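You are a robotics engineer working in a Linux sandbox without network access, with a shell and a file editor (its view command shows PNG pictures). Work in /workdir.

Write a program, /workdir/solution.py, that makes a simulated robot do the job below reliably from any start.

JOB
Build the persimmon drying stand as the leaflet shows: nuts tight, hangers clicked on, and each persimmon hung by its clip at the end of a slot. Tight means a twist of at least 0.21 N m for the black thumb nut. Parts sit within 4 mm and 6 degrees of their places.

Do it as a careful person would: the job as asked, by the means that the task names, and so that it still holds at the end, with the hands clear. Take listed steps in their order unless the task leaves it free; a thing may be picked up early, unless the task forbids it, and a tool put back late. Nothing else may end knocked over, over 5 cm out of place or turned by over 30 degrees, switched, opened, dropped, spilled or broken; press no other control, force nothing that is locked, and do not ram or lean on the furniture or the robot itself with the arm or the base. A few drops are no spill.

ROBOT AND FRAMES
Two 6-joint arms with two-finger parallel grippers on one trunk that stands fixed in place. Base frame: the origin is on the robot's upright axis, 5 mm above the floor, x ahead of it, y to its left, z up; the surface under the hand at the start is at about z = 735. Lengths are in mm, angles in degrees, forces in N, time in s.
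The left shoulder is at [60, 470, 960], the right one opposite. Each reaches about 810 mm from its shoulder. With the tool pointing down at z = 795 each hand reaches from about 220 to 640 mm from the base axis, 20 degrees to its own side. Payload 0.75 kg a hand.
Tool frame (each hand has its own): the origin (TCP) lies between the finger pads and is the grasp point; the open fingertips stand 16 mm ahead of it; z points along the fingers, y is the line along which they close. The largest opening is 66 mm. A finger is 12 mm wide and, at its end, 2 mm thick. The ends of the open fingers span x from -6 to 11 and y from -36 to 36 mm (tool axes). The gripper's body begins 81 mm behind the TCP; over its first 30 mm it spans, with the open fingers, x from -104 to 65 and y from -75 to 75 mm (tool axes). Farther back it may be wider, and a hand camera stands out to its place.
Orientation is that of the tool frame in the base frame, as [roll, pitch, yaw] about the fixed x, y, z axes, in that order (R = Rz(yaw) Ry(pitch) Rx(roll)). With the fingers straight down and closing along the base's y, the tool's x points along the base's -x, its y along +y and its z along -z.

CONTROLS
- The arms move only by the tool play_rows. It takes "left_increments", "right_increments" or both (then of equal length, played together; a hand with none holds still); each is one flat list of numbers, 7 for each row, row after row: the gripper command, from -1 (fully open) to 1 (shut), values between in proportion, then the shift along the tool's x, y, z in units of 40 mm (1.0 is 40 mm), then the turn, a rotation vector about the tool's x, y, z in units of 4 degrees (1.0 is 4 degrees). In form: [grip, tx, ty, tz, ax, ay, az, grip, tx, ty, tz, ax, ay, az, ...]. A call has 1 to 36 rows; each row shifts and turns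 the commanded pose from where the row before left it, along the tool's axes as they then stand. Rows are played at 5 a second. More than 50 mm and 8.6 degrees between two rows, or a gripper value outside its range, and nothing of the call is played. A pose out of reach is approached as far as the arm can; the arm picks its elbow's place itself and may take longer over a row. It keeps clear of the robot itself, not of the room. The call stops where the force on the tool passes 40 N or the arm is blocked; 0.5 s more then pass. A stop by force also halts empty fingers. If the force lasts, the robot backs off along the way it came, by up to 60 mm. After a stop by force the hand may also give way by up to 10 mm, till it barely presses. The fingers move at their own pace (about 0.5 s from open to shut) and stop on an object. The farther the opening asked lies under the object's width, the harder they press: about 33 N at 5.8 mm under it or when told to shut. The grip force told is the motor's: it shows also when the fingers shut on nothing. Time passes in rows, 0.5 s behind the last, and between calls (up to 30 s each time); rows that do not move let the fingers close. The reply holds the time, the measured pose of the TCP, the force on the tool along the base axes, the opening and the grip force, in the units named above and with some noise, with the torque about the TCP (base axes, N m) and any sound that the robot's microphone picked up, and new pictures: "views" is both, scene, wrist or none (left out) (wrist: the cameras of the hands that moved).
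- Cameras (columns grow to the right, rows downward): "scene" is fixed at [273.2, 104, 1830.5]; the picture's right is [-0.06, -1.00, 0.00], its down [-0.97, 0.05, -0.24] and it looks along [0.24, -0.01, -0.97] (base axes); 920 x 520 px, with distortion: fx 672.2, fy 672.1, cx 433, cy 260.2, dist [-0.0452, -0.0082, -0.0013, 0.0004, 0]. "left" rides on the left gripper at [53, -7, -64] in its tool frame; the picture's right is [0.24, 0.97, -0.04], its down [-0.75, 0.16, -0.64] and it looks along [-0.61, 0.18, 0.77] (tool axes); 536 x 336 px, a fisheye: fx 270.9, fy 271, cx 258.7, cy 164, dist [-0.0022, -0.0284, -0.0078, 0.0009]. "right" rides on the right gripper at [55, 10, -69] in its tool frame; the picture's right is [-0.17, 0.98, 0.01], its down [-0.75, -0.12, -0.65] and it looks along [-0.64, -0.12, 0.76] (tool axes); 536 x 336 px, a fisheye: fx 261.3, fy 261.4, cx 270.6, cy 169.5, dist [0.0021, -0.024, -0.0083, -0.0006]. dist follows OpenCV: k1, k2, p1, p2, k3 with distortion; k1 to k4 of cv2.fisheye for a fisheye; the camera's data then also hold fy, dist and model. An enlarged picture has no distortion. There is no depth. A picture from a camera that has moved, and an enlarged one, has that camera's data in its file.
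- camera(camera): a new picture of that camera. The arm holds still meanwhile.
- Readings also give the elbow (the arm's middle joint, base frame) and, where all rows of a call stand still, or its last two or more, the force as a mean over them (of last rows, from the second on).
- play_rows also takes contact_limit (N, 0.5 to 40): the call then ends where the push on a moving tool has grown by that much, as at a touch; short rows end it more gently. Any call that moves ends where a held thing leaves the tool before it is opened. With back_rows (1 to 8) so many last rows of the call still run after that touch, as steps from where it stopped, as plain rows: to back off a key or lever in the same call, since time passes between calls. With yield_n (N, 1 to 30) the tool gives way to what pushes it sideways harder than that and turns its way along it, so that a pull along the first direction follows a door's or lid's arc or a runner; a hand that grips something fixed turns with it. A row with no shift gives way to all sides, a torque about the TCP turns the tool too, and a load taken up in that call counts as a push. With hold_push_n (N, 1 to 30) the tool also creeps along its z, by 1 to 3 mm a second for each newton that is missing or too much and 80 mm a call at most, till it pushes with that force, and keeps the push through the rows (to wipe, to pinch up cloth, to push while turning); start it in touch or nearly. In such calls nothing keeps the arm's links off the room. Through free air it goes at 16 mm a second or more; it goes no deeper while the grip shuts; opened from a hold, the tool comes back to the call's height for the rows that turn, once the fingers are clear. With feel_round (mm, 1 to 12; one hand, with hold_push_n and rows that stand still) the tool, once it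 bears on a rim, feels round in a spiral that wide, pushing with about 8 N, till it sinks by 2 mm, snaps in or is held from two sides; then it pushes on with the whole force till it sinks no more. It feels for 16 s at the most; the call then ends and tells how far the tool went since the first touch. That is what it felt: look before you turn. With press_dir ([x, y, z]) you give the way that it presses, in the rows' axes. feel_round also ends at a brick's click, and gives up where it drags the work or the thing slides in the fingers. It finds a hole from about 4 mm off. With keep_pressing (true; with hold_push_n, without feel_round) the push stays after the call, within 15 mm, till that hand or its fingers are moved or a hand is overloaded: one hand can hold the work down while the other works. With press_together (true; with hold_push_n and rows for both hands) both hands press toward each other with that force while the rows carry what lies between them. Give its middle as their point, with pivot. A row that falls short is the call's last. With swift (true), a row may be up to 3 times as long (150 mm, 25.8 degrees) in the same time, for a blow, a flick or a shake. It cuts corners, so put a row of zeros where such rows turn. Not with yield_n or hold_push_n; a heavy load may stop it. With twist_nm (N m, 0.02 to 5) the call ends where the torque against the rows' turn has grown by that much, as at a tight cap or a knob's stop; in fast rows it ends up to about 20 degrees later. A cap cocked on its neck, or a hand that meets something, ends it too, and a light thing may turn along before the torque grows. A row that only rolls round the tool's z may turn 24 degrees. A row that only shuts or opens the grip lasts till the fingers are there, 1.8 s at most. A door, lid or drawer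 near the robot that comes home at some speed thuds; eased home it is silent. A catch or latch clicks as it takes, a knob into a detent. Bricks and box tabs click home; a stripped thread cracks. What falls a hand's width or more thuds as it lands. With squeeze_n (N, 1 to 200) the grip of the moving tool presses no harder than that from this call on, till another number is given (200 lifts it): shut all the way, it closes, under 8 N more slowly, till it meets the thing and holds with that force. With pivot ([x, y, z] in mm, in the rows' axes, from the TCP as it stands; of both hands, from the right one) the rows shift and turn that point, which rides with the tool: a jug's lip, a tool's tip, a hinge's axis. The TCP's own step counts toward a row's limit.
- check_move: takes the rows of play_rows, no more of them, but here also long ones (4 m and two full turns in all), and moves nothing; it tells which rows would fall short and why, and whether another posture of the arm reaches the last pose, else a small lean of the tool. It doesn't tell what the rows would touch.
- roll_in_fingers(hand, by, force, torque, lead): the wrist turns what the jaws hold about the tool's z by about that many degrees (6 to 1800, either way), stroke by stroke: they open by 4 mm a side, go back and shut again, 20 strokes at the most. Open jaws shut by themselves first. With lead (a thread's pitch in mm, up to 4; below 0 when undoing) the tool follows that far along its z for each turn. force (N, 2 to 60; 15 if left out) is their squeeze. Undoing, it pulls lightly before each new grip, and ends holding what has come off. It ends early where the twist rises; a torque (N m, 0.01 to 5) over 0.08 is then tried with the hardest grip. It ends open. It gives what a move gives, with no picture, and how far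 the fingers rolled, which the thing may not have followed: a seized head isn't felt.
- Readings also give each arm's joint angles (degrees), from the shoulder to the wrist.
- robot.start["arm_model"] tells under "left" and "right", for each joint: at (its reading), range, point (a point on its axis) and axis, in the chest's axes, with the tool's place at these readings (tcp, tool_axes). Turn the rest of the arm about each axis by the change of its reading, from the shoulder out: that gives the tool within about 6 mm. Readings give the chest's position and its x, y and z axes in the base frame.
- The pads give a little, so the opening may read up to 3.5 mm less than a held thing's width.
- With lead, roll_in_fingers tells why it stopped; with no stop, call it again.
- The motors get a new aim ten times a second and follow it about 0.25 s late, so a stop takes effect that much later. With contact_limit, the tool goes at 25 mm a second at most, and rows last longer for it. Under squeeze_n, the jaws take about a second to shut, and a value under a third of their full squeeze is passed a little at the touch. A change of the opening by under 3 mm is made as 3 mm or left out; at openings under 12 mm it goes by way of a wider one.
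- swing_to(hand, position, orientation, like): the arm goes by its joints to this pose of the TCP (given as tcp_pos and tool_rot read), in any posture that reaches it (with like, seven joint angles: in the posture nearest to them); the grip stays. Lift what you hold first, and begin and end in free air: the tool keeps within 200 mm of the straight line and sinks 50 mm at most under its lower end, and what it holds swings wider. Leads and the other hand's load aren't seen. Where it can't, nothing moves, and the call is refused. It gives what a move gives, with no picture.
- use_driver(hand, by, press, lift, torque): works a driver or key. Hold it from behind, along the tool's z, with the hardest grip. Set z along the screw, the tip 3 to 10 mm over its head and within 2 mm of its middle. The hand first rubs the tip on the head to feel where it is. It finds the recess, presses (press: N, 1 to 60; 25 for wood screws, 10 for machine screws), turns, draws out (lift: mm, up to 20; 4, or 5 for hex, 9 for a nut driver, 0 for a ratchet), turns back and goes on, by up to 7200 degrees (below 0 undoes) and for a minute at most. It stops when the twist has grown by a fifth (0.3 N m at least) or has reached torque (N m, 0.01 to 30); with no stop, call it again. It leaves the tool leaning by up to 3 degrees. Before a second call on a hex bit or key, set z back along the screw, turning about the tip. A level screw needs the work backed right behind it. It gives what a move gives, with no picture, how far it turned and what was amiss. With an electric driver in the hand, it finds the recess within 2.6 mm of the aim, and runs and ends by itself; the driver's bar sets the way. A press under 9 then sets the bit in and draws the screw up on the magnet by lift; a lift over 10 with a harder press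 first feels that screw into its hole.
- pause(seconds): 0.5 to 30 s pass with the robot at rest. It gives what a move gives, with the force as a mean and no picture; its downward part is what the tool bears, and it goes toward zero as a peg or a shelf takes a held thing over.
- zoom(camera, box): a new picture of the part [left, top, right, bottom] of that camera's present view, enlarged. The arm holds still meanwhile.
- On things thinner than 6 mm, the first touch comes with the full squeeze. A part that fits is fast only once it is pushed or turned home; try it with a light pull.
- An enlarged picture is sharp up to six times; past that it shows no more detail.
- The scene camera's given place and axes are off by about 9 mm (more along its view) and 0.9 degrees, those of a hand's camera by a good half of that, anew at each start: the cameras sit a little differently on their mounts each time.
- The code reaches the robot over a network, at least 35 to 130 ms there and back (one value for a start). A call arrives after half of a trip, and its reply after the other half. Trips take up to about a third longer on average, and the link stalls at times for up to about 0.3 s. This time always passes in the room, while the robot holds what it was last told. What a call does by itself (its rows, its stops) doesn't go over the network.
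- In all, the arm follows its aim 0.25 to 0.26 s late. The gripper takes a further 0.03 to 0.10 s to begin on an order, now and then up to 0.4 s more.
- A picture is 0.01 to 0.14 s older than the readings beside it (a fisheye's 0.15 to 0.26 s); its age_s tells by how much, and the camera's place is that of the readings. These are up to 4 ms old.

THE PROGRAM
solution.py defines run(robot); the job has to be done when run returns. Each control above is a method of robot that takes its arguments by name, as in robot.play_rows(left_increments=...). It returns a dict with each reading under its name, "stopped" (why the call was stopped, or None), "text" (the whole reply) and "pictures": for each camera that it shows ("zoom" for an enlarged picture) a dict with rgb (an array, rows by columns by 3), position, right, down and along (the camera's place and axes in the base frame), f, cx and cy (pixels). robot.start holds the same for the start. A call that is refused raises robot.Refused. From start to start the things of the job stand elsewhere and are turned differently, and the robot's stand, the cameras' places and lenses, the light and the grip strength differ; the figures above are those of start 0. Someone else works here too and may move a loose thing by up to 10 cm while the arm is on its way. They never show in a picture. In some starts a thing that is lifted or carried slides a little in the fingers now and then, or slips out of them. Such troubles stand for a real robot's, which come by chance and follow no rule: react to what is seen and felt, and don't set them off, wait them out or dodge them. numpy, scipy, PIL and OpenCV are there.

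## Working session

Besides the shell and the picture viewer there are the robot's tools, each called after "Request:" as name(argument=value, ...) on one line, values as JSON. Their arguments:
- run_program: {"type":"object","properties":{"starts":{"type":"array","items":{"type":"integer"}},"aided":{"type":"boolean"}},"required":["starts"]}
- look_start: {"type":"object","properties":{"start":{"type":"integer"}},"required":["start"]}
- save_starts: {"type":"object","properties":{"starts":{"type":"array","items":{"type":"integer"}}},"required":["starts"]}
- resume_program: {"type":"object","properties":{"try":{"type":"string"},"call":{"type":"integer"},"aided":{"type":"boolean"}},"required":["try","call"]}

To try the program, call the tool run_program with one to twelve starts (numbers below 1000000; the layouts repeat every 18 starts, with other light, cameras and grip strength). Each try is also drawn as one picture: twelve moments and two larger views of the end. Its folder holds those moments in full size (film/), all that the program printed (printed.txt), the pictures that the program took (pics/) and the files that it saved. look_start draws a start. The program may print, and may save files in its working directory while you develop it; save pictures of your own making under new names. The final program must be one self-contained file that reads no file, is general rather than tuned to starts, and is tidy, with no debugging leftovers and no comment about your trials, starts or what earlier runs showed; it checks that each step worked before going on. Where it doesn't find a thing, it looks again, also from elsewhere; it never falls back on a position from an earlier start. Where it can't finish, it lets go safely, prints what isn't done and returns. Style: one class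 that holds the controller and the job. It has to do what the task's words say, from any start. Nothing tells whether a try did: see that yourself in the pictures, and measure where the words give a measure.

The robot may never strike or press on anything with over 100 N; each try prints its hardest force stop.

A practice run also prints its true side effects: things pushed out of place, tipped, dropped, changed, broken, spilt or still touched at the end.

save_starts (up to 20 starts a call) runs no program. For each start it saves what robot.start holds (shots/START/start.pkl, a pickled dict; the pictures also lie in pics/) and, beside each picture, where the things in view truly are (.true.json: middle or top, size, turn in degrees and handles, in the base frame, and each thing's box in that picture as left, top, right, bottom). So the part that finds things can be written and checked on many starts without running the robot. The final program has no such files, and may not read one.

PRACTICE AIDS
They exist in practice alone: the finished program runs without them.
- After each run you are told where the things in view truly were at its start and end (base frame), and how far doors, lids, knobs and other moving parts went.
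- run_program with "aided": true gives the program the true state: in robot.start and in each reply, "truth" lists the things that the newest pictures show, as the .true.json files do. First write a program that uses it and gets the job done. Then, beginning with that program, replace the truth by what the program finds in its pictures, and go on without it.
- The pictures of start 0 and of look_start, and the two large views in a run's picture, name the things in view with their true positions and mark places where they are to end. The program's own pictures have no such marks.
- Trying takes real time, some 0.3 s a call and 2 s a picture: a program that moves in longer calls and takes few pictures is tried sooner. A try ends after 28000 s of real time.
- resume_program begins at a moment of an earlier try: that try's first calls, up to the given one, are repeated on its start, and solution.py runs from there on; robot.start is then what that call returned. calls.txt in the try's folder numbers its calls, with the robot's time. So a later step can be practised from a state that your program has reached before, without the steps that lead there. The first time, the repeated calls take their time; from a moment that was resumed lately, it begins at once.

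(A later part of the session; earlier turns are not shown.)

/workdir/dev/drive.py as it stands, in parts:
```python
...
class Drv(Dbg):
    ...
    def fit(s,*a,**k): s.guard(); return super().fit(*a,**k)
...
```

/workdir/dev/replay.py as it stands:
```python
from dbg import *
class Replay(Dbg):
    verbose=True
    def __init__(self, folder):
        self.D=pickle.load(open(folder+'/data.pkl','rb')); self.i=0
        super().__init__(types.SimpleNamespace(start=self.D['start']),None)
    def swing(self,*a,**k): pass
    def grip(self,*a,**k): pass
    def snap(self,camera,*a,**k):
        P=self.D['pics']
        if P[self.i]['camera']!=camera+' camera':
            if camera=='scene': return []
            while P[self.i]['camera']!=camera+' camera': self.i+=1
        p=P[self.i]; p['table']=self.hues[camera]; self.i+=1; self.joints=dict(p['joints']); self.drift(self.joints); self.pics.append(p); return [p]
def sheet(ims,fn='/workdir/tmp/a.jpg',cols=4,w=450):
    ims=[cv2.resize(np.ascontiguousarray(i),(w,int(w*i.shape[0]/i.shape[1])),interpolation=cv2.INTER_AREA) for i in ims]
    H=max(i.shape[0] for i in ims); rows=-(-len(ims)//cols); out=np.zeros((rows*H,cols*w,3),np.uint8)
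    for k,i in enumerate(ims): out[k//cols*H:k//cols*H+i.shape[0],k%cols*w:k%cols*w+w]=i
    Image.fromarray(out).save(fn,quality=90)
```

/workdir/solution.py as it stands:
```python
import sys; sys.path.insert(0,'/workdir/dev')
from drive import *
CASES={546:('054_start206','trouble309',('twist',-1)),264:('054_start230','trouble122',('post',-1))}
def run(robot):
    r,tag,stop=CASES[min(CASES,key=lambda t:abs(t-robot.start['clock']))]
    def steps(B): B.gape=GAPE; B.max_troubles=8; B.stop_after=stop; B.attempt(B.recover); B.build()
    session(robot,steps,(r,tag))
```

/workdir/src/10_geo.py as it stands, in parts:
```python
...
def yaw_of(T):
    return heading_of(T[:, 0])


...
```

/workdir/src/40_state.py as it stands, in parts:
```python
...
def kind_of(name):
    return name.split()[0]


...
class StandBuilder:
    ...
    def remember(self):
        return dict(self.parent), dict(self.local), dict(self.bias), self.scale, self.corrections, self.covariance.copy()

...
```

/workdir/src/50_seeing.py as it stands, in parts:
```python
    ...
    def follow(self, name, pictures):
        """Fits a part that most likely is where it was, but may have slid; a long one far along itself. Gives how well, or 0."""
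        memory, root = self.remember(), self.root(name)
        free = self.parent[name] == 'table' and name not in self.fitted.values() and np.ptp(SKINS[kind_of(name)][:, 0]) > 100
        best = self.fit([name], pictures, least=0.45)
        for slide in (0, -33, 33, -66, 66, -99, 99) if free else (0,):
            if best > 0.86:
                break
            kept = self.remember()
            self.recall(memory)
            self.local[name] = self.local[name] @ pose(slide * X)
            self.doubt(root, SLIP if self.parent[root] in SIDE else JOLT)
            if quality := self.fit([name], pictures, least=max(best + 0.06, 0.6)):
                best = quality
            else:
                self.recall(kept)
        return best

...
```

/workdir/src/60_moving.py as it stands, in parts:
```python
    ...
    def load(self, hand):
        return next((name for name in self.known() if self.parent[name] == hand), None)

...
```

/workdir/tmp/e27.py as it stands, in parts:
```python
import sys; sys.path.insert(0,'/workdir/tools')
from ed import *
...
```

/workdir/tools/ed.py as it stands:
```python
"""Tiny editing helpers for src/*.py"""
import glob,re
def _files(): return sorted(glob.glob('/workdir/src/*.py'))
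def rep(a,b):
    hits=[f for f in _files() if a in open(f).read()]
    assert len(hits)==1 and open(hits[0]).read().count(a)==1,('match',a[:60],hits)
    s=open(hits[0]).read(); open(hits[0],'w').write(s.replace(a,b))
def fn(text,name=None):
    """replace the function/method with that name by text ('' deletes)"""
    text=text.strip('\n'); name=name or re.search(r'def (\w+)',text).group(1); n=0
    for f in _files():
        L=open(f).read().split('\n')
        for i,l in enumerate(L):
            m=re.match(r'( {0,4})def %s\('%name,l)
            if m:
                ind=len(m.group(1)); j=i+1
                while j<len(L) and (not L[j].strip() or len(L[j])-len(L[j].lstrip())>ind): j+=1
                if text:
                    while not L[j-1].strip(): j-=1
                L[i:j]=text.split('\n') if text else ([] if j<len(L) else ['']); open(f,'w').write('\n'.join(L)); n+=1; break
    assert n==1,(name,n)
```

Request:
resume_program(try="054_start230", call=122, aided=true)

```text
start 230: the program ran to its end; ended at 892 s after 314 calls; force stops 2, the hardest at 40 N; side effects: the hand isn't clear of ps post; picture: runs/055_start230/film.png
truly, at the start (base frame, mm): drying stand sole middle [529.0, 162.0, 757.0], turned -80.0 degrees; notched beam middle [401.0, 111.0, 755.0], turned -76.0 degrees; stand post middle [546.0, -66.0, 830.0], turned 101.0 degrees; stand post middle [611.0, -53.0, 830.0], turned 101.0 degrees; peeled persimmon middle [336.0, 349.0, 783.0], turned -76.0 degrees; peeled persimmon middle [421.0, 370.0, 783.0], turned -81.0 degrees; peeled persimmon middle [559.0, 394.0, 783.0], turned -83.0 degrees; peeled persimmon middle [250.0, 386.0, 783.0], turned -77.0 degrees; peeled persimmon middle [391.0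, 460.0, 783.0], turned -85.0 degrees; peeled persimmon middle [637.0, 482.0, 783.0], turned -84.0 degrees; black thumb nut middle [455.0, -112.0, 752.0], turned -28.0 degrees; black thumb nut middle [352.0, -115.0, 752.0], turned -59.0 degrees; green fruit hanger middle [452.0, -284.0, 760.0], turned -26.0 degrees; green fruit hanger middle [572.0, -229.0, 760.0], turned 20.0 degrees; green fruit hanger middle [643.0, -248.0, 760.0], turned 28.0 degrees; post block middle [579.0, -60.0, 757.0], turned -79.0 degrees
truly, at the end (base frame, mm): drying stand sole middle [360.0, -12.0, 757.0], turned -90.0 degrees; notched beam middle [320.0, 11.0, 782.0], turned -49.0 degrees; stand post middle [360.0, -151.0, 830.0], turned 90.0 degrees; stand post middle [611.0, -53.0, 830.0], turned 100.0 degrees; peeled persimmon middle [494.0, 493.0, 783.0], turned -116.0 degrees; peeled persimmon middle [421.0, 370.0, 783.0], turned -81.0 degrees; peeled persimmon middle [559.0, 394.0, 783.0], turned -83.0 degrees; peeled persimmon middle [250.0, 386.0, 783.0], turned -77.0 degrees; peeled persimmon middle [391.0, 460.0, 783.0], turned -85.0 degrees; peeled persimmon middle [637.0, 482.0, 783.0], turned -84.0 degrees; black thumb nut middle [491.0, 259.0, 752.0], turned -17.0 degrees; black thumb nut middle [346.0, -243.0, 752.0], turned 25.0 degrees; green fruit hanger middle [452.0, -284.0, 760.0], turned -26.0 degrees; green fruit hanger middle [572.0, -229.0, 760.0], turned 20.0 degrees; green fruit hanger middle [643.0, -248.0, 760.0], turned 28.0 degrees; post block middle [578.0, -59.0, 757.0], turned -80.0 degrees
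```

Request:
resume_program(try="054_start206", call=309, aided=true)

```text
start 206: the program ran to its end; ended at 1037 s after 354 calls; force stops 0; side effects: none; picture: runs/056_start206/film.png
truly, at the start (base frame, mm): drying stand sole middle [613.0, 58.0, 757.0], turned -77.0 degrees; notched beam middle [465.0, 51.0, 755.0], turned -86.0 degrees; stand post middle [525.0, -193.0, 829.0], turned 90.0 degrees; stand post middle [591.0, -193.0, 829.0], turned 90.0 degrees; peeled persimmon middle [367.0, 201.0, 782.0], turned -89.0 degrees; peeled persimmon middle [469.0, 284.0, 782.0], turned -97.0 degrees; peeled persimmon middle [554.0, 310.0, 782.0], turned -102.0 degrees; peeled persimmon middle [409.0, 386.0, 782.0], turned -95.0 degrees; peeled persimmon middle [510.0, 371.0, 782.0], turned -70.0 degrees; peeled persimmon middle [653.0, 403.0, 782.0], turned -83.0 degrees; black thumb nut middle [406.0, -109.0, 752.0], turned -85.0 degrees; black thumb nut middle [376.0, -206.0, 752.0], turned -74.0 degrees; green fruit hanger middle [480.0, -364.0, 760.0], turned -36.0 degrees; green fruit hanger middle [583.0, -324.0, 760.0], turned -8.0 degrees; green fruit hanger middle [704.0, -310.0, 760.0], turned 35.0 degrees; post block middle [558.0, -193.0, 757.0], turned -90.0 degrees
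truly, at the end (base frame, mm): drying stand sole middle [352.0, 5.0, 757.0], turned -91.0 degrees; notched beam middle [352.0, 4.0, 889.0], turned -90.0 degrees; stand post middle [350.0, -134.0, 829.0], turned 89.0 degrees; stand post middle [353.0, 143.0, 829.0], turned 179.0 degrees; peeled persimmon middle [315.0, 306.0, 782.0], turned -149.0 degrees; peeled persimmon middle [469.0, 284.0, 782.0], turned -97.0 degrees; peeled persimmon middle [554.0, 310.0, 782.0], turned -102.0 degrees; peeled persimmon middle [409.0, 386.0, 782.0], turned -95.0 degrees; peeled persimmon middle [510.0, 371.0, 782.0], turned -70.0 degrees; peeled persimmon middle [653.0, 403.0, 782.0], turned -83.0 degrees; black thumb nut middle [490.0, 59.0, 752.0], turned -57.0 degrees; black thumb nut middle [350.0, -134.0, 908.0], turned 171.0 degrees; green fruit hanger middle [480.0, -364.0, 760.0], turned -36.0 degrees; green fruit hanger middle [583.0, -324.0, 760.0], turned -8.0 degrees; green fruit hanger middle [704.0, -310.0, 760.0], turned 35.0 degrees; post block middle [559.0, -193.0, 757.0], turned -91.0 degrees
```

```bash
cd /workdir && tools/tr 055; tools/tr 056
```

```text
== 055_start230 l6 r46 l6 r35 l6 r6 
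273 lay_out the beam cannot be moved
298 FOUND beam [429.5 46.0 741.3] 0.04 [-8.5 7.0 -2.3 0.1 0.0]
474 lay_out (left hand): the force on the tool passed its limit at 40 N (the readings are from after the stop)
507 FOUND sole [355.7 94.0 741.3] 0.05 [-9.3 6.0 -2.3 0.5 0.0]
542 lay_out the sole or the beam is not where it was
593 lay_out the sole or the beam is not where it was
628 FOUND beam [343.6 127.7 767.7] 0.76 [-8.5 6.6 -3.0 0.4 0.8]
892 ENDED stop
892 CPU 193 MB 254
== 056_start206 
556 LOAD nut 1 True [-0.0 -0.2 0.3] tilt 1.4 [1.0 -0.4 -1.0 1.1 0.4]
617 start_nut the place for the nut 1 is not to be seen
627 LOAD nut 1 True [-0.2 -1.0 3.1] tilt 1.4 [0.3 -0.7 -1.7 8.2 0.4]
650 start_nut the place for the nut 1 is not to be seen
659 LOAD nut 1 True [-0.1 -0.6 2.3] tilt 0.64 [1.0 -0.3 -2.6 2.9 0.6]
681 start_nut the place for the nut 1 is not to be seen
691 LOAD nut 1 True [0.3 -0.3 0.7] tilt 0.84 [0.7 -0.2 -2.5 0.7 0.8]
712 start_nut the place for the nut 1 is not to be seen
721 LOAD nut 1 True [0.5 2.7 0.7] tilt 3.13 [0.5 -0.3 -3.0 1.1 0.1]
773 FOUND beam [333.4 4.6 861.4] 6.47 [0.4 0.3 -2.4 0.2 0.5]
1036 ENDED stop
1036 CPU 79 MB 211
```

```bash
cd /workdir && W=190 tools/win 055_start230 410 480 | cut -c1-190 | tail -50
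```

```text
|412     l [464.7 305.7 824.9] lag [0.09 -2.70 -0.52 -0.24 0.10 0.27] F [-1 2 -5] o 0.0 
|415     r [515.1 36.6 840.9] lag [-0.12 -3.63 -0.16 0.09 -0.50 -0.12] F [-0 -1 -5] o 0.0 
sole@80l,81r,82s:0.80 0 0 0 0 0 0 0 beam@80l,81r,82s:0.88 |415 look sole d[3.4 -2.8 -0.2]0.7 e[-9.3 7.2 -2.3 0.3 0.1] beam d[1.6 1.7 -0.1]0.4 e[-9.3 7.4 -2.1 0.1 0.5]
sole@83l,84r,85s:0.88 beam@83l,84r,85s:0.81 0 |436 look sole d[0.0 0.1 -0.1]0.1 e[-9.3 7.2 -2.4 0.3 0.1] beam d[0.1 0.1 0.0]0.0 e[-9.3 7.5 -2.1 0.2 0.4]
|452 settle 1 [-1.7 0.8 -1.5] [-0.4 0.0 0.5] 0.18
|458 settle 1 [2.1 1.4 0.0] [0.6 -0.4 1.3] 0.39
|461 TOW left 5.83 top 768.04
|461 TOW right 34.9 top 768.04
|462     l [463.6 304.6 755.6] lag [-0.56 -1.88 0.56 -0.31 0.48 0.12] F [12 -2 0] o 0.0 
|462     r [523.7 33.7 761.8] lag [1.46 -1.22 0.27 0.83 0.64 -0.01] F [15 9 2] o 0.0 
|463     l [443.8 303.8 757.5] lag [-0.42 -1.82 0.81 -0.43 -0.18 0.28] F [13 -2 1] o 0.0 
|463     r [496.3 33.1 765.5] lag [1.39 -0.92 0.90 1.03 0.59 -0.20] F [14 8 6] o 0.0 
|464     l [426.9 301.9 759.0] lag [-0.43 -1.37 0.49 -0.51 0.21 0.35] F [10 -1 2] o 0.0 
|464     r [471.6 27.8 766.4] lag [1.52 0.03 0.70 1.04 0.80 -0.11] F [15 8 10] o 0.0 
|465     l [412.1 298.9 759.4] lag [-0.61 -1.19 0.52 -0.49 0.24 0.09] F [11 -1 4] o 0.0 
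|465     r [450.0 22.7 766.0] lag [1.64 0.47 1.04 0.79 0.94 0.14] F [14 9 11] o 0.0 
|467     l [398.3 293.1 758.9] lag [-0.61 -1.32 0.81 -0.43 -0.16 -0.02] F [11 -1 5] o 0.0 
|467     r [430.5 16.3 765.0] lag [1.51 0.29 1.36 1.11 0.61 -0.17] F [12 5 9] o 0.0 
|468     l [385.7 285.9 757.9] lag [-0.57 -1.30 0.52 -0.47 0.11 0.15] F [9 -1 2] o 0.0 
|468     r [413.1 9.1 764.3] lag [1.37 0.36 1.17 1.03 0.98 -0.27] F [14 9 11] o 0.0 
|469     l [377.2 278.0 758.3] lag [-0.82 -1.42 0.67 -0.53 -0.20 0.02] F [7 1 3] o 0.0 
|469     r [396.6 -1.3 762.6] lag [1.18 0.41 0.91 0.73 0.94 -0.47] F [12 7 12] o 0.0 
|470     l [369.7 268.3 760.2] lag [-0.89 -0.94 0.10 -0.80 0.19 0.53] F [7 3 7] o 0.0 
|470     r [382.1 -12.5 759.9] lag [0.87 0.38 0.47 0.38 1.41 -0.38] F [14 12 10] o 0.0 
|472     l [363.5 254.1 763.6] lag [-0.79 -0.61 -0.39 -0.56 -0.41 0.03] F [-4 8 7] o 0.0 
|472     r [370.0 -24.6 759.3] lag [0.02 0.27 0.61 0.24 1.13 -0.35] F [10 13 10] o 0.0 
|473     l [359.5 244.1 761.0] lag [-1.25 1.05 -0.30 -0.78 -0.12 0.01] F [-2 10 16] o 0.0 
|473     r [359.6 -36.9 758.9] lag [-0.44 0.15 0.69 -0.33 1.16 -0.23] F [7 14 7] o 0.0 
|474 TROUBLE lay_out the arm was stopped: stopped in row 3 (left hand): the force on the tool passed its limit at 40 N (the readings are from after the stop); the commanded pose is now the m
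```

View /workdir/runs/055_start230/film.png

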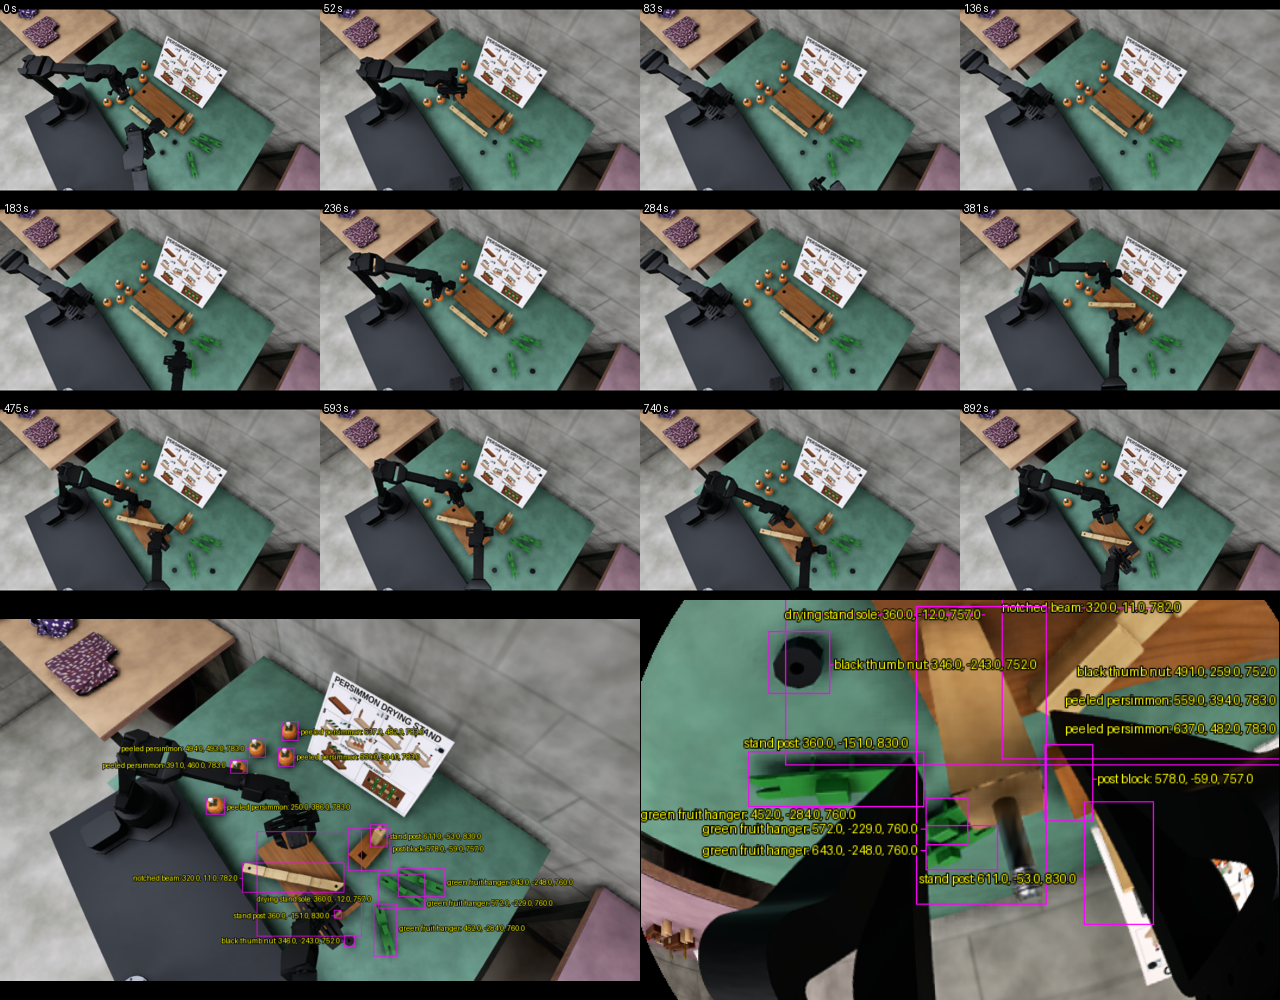

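```bash
cd /workdir && ls runs/055_start230/film/ && W=200 tools/win 055_start230 470 720 | cut -c1-230 | grep -v "^|[0-9]*     [lr]" | head -40
```

```text
00_0s.png
01_52s.png
02_83s.png
03_136s.png
04_183s.png
05_236s.png
06_284s.png
07_381s.png
08_475s.png
09_593s.png
10_740s.png
11_892s.png
|474 TROUBLE lay_out the arm was stopped: stopped in row 3 (left hand): the force on the tool passed its limit at 40 N (the readings are from after the stop); the commanded pose is now the measured on
|491 FIND sole
|507 FOUND sole [355.7 94.0 741.3] 0.05 [-9.3 6.0 -2.3 0.5 0.0]
0 0 0 0 0 0 0 0 beam@95l,96r,97s:0.77 0 |542 look beam d[-0.0 0.0 -0.0]0.0 e[-8.6 6.2 -2.1 0.4 0.5]
|542 TROUBLE lay_out the sole or the beam is not where it was
0 0 sole@105l,106r,107s:0.85 0 0 0 0 0 0 0 |593 look sole d[-26.6 -9.3 0.0]0.0 e[-9.1 6.2 -2.3 0.5 0.1]
|593 TROUBLE lay_out the sole or the beam is not where it was
|611 FIND beam
|628 FOUND beam [343.6 127.7 767.7] 0.76 [-8.5 6.6 -3.0 0.4 0.8]
|628 GRASP beam left lean 0 w 28.84 [344 128 768]
beam@117l,118s:0.92 |656 look beam d[-0.0 -0.2 0.5]0.2 e[-8.6 6.5 -2.5 0.4 0.6]
|664 settle 7 [-0.4 0.1 -4.2] [0.5 -0.4 0.1] 0.58
beam@119l:0.87 |668 look beam d[0.2 -0.5 -0.7]0.4 e[-9.3 6.2 -1.4 0.5 0.8]
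beam@120l:0.87 |671 look beam d[0.1 -0.1 -0.1]0.2 e[-9.4 6.1 -1.2 0.5 -0.5]
|675 settle 2 [0.8 0.8 -5.4] [-0.3 -0.3 -0.7] 0.37
beam@121l,122r,123s:0.88 |679 look beam d[0.0 -0.4 -0.7]0.5 e[-8.6 6.8 -2.2 0.2 0.6]
sole@124l,125r,126s:0.90 beam@124l,125r,126s:0.90 |702 look sole d[0.1 -0.2 -0.0]0.0 e[-9.1 6.2 -2.5 0.5 0.0] beam d[0.6 0.4 0.3]0.3 e[-8.9 7.1 -2.0 0.3 0.3]
|718 settle 1 [-0.1 0.6 -2.6] [0.4 0.3 -0.4] 0.22
```

View /workdir/runs/055_start230/film/08_475s.png

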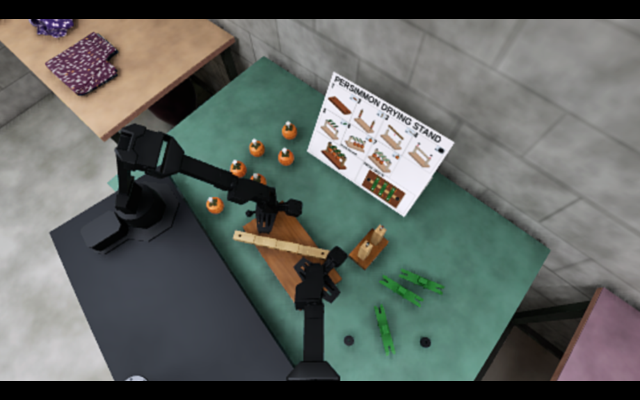

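View /workdir/runs/055_start230/film/09_593s.png

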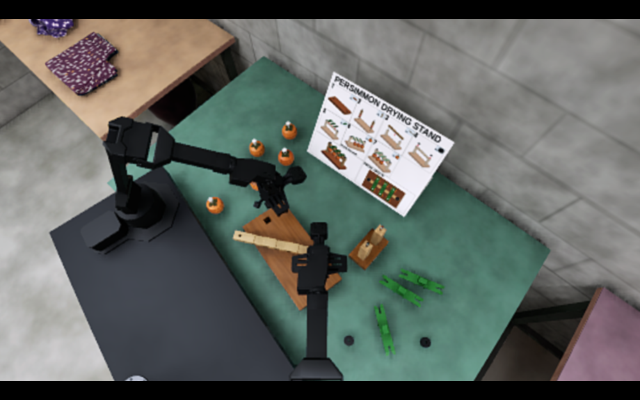

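```bash
cd /workdir && grep -n -E "SWING|TROUBLE|GRASP|REPLY" runs/055_start230/log.txt | sed 's/.*\[ *[0-9]* *\([0-9]*\)\] \([A-Z]\)/\1 \2/' | cut -c1-150 | head -40; sed -n 1,60p src/20_shapes.py
```

```text
273 TROUBLE lay_out the beam cannot be moved
298 GRASP beam left lean 10 w 28.84 [429 46 741]
474 REPLY {'stopped': 'stopped in row 3 (left hand): the force on the tool passed its limit at 40 N (the readings are from after the stop); the comman
474 TROUBLE lay_out the arm was stopped: stopped in row 3 (left hand): the force on the tool passed its limit at 40 N (the readings are from after the
542 TROUBLE lay_out the sole or the beam is not where it was
593 TROUBLE lay_out the sole or the beam is not where it was
628 GRASP beam left lean 0 w 28.84 [344 128 768]
750 GRASP nut 1 right lean 30 w 29.36 [520 -383 742]
792 GRASP nut 1 left lean 10 w 29.36 [472 52 741]
831 GRASP post 2 right lean 20 w 26.78 [538 -58 768]
868 SWING left [0.1 0.4 -1.0 0.6 0.5 -0.4] 34
# --------------------------------------------------------------------------------------------------- shapes

AIR, PALE, BROWN, ORANGE, GREEN, BLACK, HOLE, WHITE, STEEL, FINGER, HIDDEN = range(11)


def solid(corners, material):
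    """A convex body: its corners, face planes, and edges with the normals of their two faces."""
    corners = np.asarray(corners, float)
    hull = ConvexHull(corners)
    planes, edges, normals = hull.equations, [], []
    for i, neighbours in enumerate(hull.neighbors):
        for k, j in enumerate(neighbours):
            if i < j and planes[i, :3] @ planes[j, :3] < 0.9995:
                edges.append(np.delete(hull.simplices[i], k))
                normals.append(planes[[i, j], :3])
    middle = (corners.min(0) + corners.max(0)) / 2
    return dict(corners=corners, triangles=corners[hull.simplices], planes=np.unique(planes.round(5), axis=0),
                edges=np.array(edges), normals=np.array(normals), material=material, middle=middle,
                radius=np.linalg.norm(corners - middle, axis=1).max())


def box(length, width, low, high, material, x=0.0, y=0.0):
    return solid(list(product((x - length / 2, x + length / 2), (y - width / 2, y + width / 2), (low, high))), material)


def lathe(rings, sides, material, x=0.0):
    """A body through regular polygons, given as (height, radius)."""
    angles = (np.arange(sides) + 0.5) * 2 * np.pi / sides
    return solid([(x + r * np.cos(a), r * np.sin(a), z) for z, r in rings for a in angles], material)


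def skin(solids, spacing):
    """Points all over some bodies."""
    points = []
    for a, b, c in np.concatenate([s['triangles'] for s in solids]):
        n = int(max(np.linalg.norm([b - a, c - a, c - b], axis=1)) / spacing) + 1
        points += [a + (i * (b - a) + j * (c - a)) / n for i in range(n + 1) for j in range(n + 1 - i)]
    points = np.array(points)
    thinned = points[np.unique(np.round(points / spacing), axis=0, return_index=True)[1]]
    return np.concatenate([thinned] + [s['corners'] for s in solids])


# The kit at its nominal size; the filter finds the common scale.
SPAN, PITCH = 135.0, 72.0
SOLE_TOP, THROAT, TENON, POST_TOP, STUD = 26.0, 24.9, 21.3, 104.0, 31.2
BEAM_TOP, NOTCH_FLOOR, NOTCH = 22.0, 17.0, 30.0
PLATE_LOW, PLATE_TOP, SLOT_END, HANGER_END = 15.1, 19.1, 46.5, 72.4
STEM, PERCH, HEAD_LOW, HEAD_TOP = 2.5, 64.2, 66.0, 76.0
LANDS = [-155] + [k * PITCH + s * NOTCH / 2 for k in (-1, 0, 1) for s in (-1, 1)] + [155]
PRONG = [(SLOT_END, 3.1, PLATE_TOP), (62.5, 3.1, PLATE_TOP), (HANGER_END, 7.1, PLATE_LOW + 1),
         (HANGER_END, 14, PLATE_LOW + 1), (62.5, 14, PLATE_TOP), (SLOT_END, 14, PLATE_TOP)]
LEG = [(17.9, 0), (17.9, PLATE_LOW), (14.4, PLATE_LOW), (14.4, 3), (16.5, 0)]
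STUD_TOP, STAND_TOP = POST_TOP + STUD, SOLE_TOP + POST_TOP + BEAM_TOP
SHAPES = {
    'sole': [box(330, 160, 0, THROAT, BROWN), box(247.2, 22.8, THROAT, SOLE_TOP, BROWN)]
    + [box(330, 68.6, THROAT, SOLE_TOP, BROWN, 0, s * 45.7) for s in (-1, 1)]
    + [box(18.6, 22.8, THROAT, SOLE_TOP, BROWN, s * 155.7) for s in (-1, 1)]
    + [box(20.7, 20.7, THROAT - 1, THROAT + 0.001, HOLE, s * SPAN) for s in (-1, 1)],
    'block': [box(120, 70, 0, 26, BROWN)],
    'post': [box(26, 26, 0, POST_TOP, PALE), lathe([(-TENON, 11.6), (1.8 - TENON, 14.1), (0, 14.1)], 4, PALE),
```

```bash
cd /workdir/dev && cat lk.py && python3 lk.py 055_start230:95 2>&1 | tail -5
```

```text
"""lk.py run:id[:name] ... : refit a logged look, draw met (green) and unmet (red) marks"""
from t32 import *
import core
def refit(run,i,name=None,least=.05):
    tag=sorted(glob.glob(f'/workdir/runs/{run}/ck_*.pkl'))[0].split('ck_')[-1][:-4]
    C=loadck(run,tag); mem,n,P=pickle.load(open(f'/workdir/runs/{run}/lk_{int(i):03d}.pkl','rb')); C.recall(mem); hued(C,P); C.quiet=1; name=[x for x in n if x.startswith(name or '')][0]
    rec=[]; last={}; o,m=core.outline,core.match_edges
    def o2(p,*a,**k):
        r=o(p,*a,**k)
        if len(r['points'])>=12: rec.append((p,r))
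        return r
    def m2(*a):
        r=m(*a); last.update(met=r[2],rec=list(rec),state=r[0]); rec.clear(); return r
    core.outline,core.match_edges=o2,m2; q=C.fit([name],P,least=least); core.outline,core.match_edges=o,m
    ims=[]; k=0
    for p,r in last.get('rec',[]):
        im=p['rgb'].copy(); met=last['met'][k:k+len(r['points'])]; k+=len(met)
        for (u,v),g,s in zip(r['pixels'],met,r['sides']): cv2.circle(im,(int(u),int(v)),2 if s[0]!=s[1] else 1,(int(255*(1-g)),int(255*g),255*int(g<.2)),-1)
        ims.append(im[::-1,::-1])
    print(run,i,name,round(q,2),round(float(last['state']@last['state']),1) if last else None,(C.local[name]-mem[1][name])[:3,3].round(1)); return ims
if __name__=='__main__': sheet([im for a in sys.argv[1:] for im in refit(*a.split(':'))],w=390)
055_start230 95 sole 0.17 30.3 [-0.7 -7.9  0. ]
```

View /workdir/tmp/a.jpg

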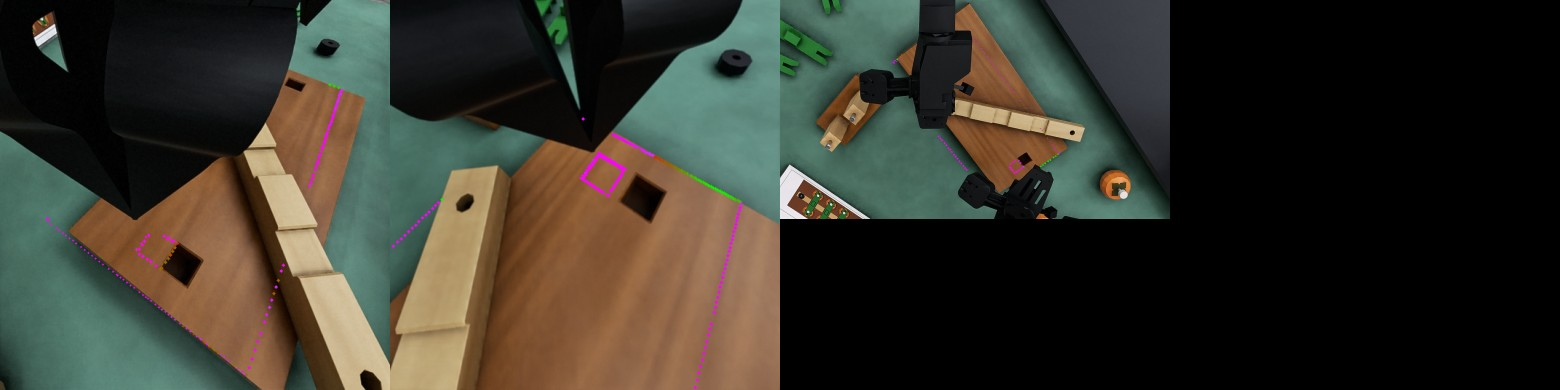

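```bash
cd /workdir && grep -n -A8 "FIND sole" runs/055_start230/log.txt | cut -c1-260; cd dev; python3 - <<'E'
from t32 import *
for i in (95,105):
    mem,n,P=pickle.load(open(f'/workdir/runs/055_start230/lk_{i:03d}.pkl','rb'))
    print(i,mem[0]['sole'],mem[0]['beam'],mem[1]['sole'][:3,3],yaw_of(mem[1]['sole']),mem[1]['beam'][:3,3],yaw_of(mem[1]['beam']))
E
```

```text
57:[ 244   491] FIND sole
58-[ 256   507] FOUND sole [355.7 94.0 741.3] 0.05 [-9.3 6.0 -2.3 0.5 0.0]
59-[ 263   507] refreshed
60-sole@95l,96r,97s:0.00 sole@95l,96r,97s:0.00 sole@95l,96r,97s:0.00 sole@95l,96r,97s:0.00 sole@95l,96r,97s:0.00 sole@95l,96r,97s:0.00 sole@95l,96r,97s:0.00 sole@95l,96r,97s:0.00 beam@95l,96r,97s:0.77 beam@95l,96r,97s:0.00 [ 293   542] look beam d[-0.0 0.0 -0.
61-[ 293   542] TROUBLE lay_out the sole or the beam is not where it was
62-[ 293   542] CK trouble249 249
63-[ 316   561] refreshed
64-sole@105l,106r,107s:0.00 sole@105l,106r,107s:0.00 sole@105l,106r,107s:0.85 sole@105l,106r,107s:0.00 sole@105l,106r,107s:0.00 sole@105l,106r,107s:0.00 sole@105l,106r,107s:0.00 sole@105l,106r,107s:0.00 beam@105l,106r,107s:0.00 beam@105l,106r,107s:0.00 [ 344  
65-[ 344   593] TROUBLE lay_out the sole or the beam is not where it was
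95 table sole [382.44 103.37  -0.16] 89.57038630823997 [23.46 39.16 27.27] 40.81940278433944
105 table sole [382.43 103.53  -0.31] 89.56356294575934 [23.46 39.15 27.25] 40.8221341499866
```

```bash
cd /workdir && cat > tmp/e28.py <<'E'
import sys; sys.path.insert(0,'/workdir/tools')
from ed import *
rep('''        memory, root = self.remember(), self.root(name)
        free = self.parent[name] == 'table' and name not in self.fitted.values() and np.ptp(SKINS[kind_of(name)][:, 0]) > 100
        best = self.fit([name], pictures, least=0.45)
        for slide in (0, -33, 33, -66, 66, -99, 99) if free else (0,):
''','''        loose = name not in self.fitted.values() and self.parent[name] in ('table', 'sole')[:1 + (name == 'beam')]
        memory, root = self.remember(), name if loose else self.root(name)
        best = self.fit([name], pictures, least=0.45)
        for slide in (0, -33, 33, -66, 66, -99, 99) if loose and np.ptp(SKINS[kind_of(name)][:, 0]) > 100 else (0,):
''')
E
python3 tmp/e28.py && cp dev/wrap_plain.py solution.py && cat solution.py
```

```text
import sys; sys.path.insert(0,'/workdir/dev')
from drive import *
def steps(B): B.max_troubles=20; B.build()
def run(robot): session(robot,steps)
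```

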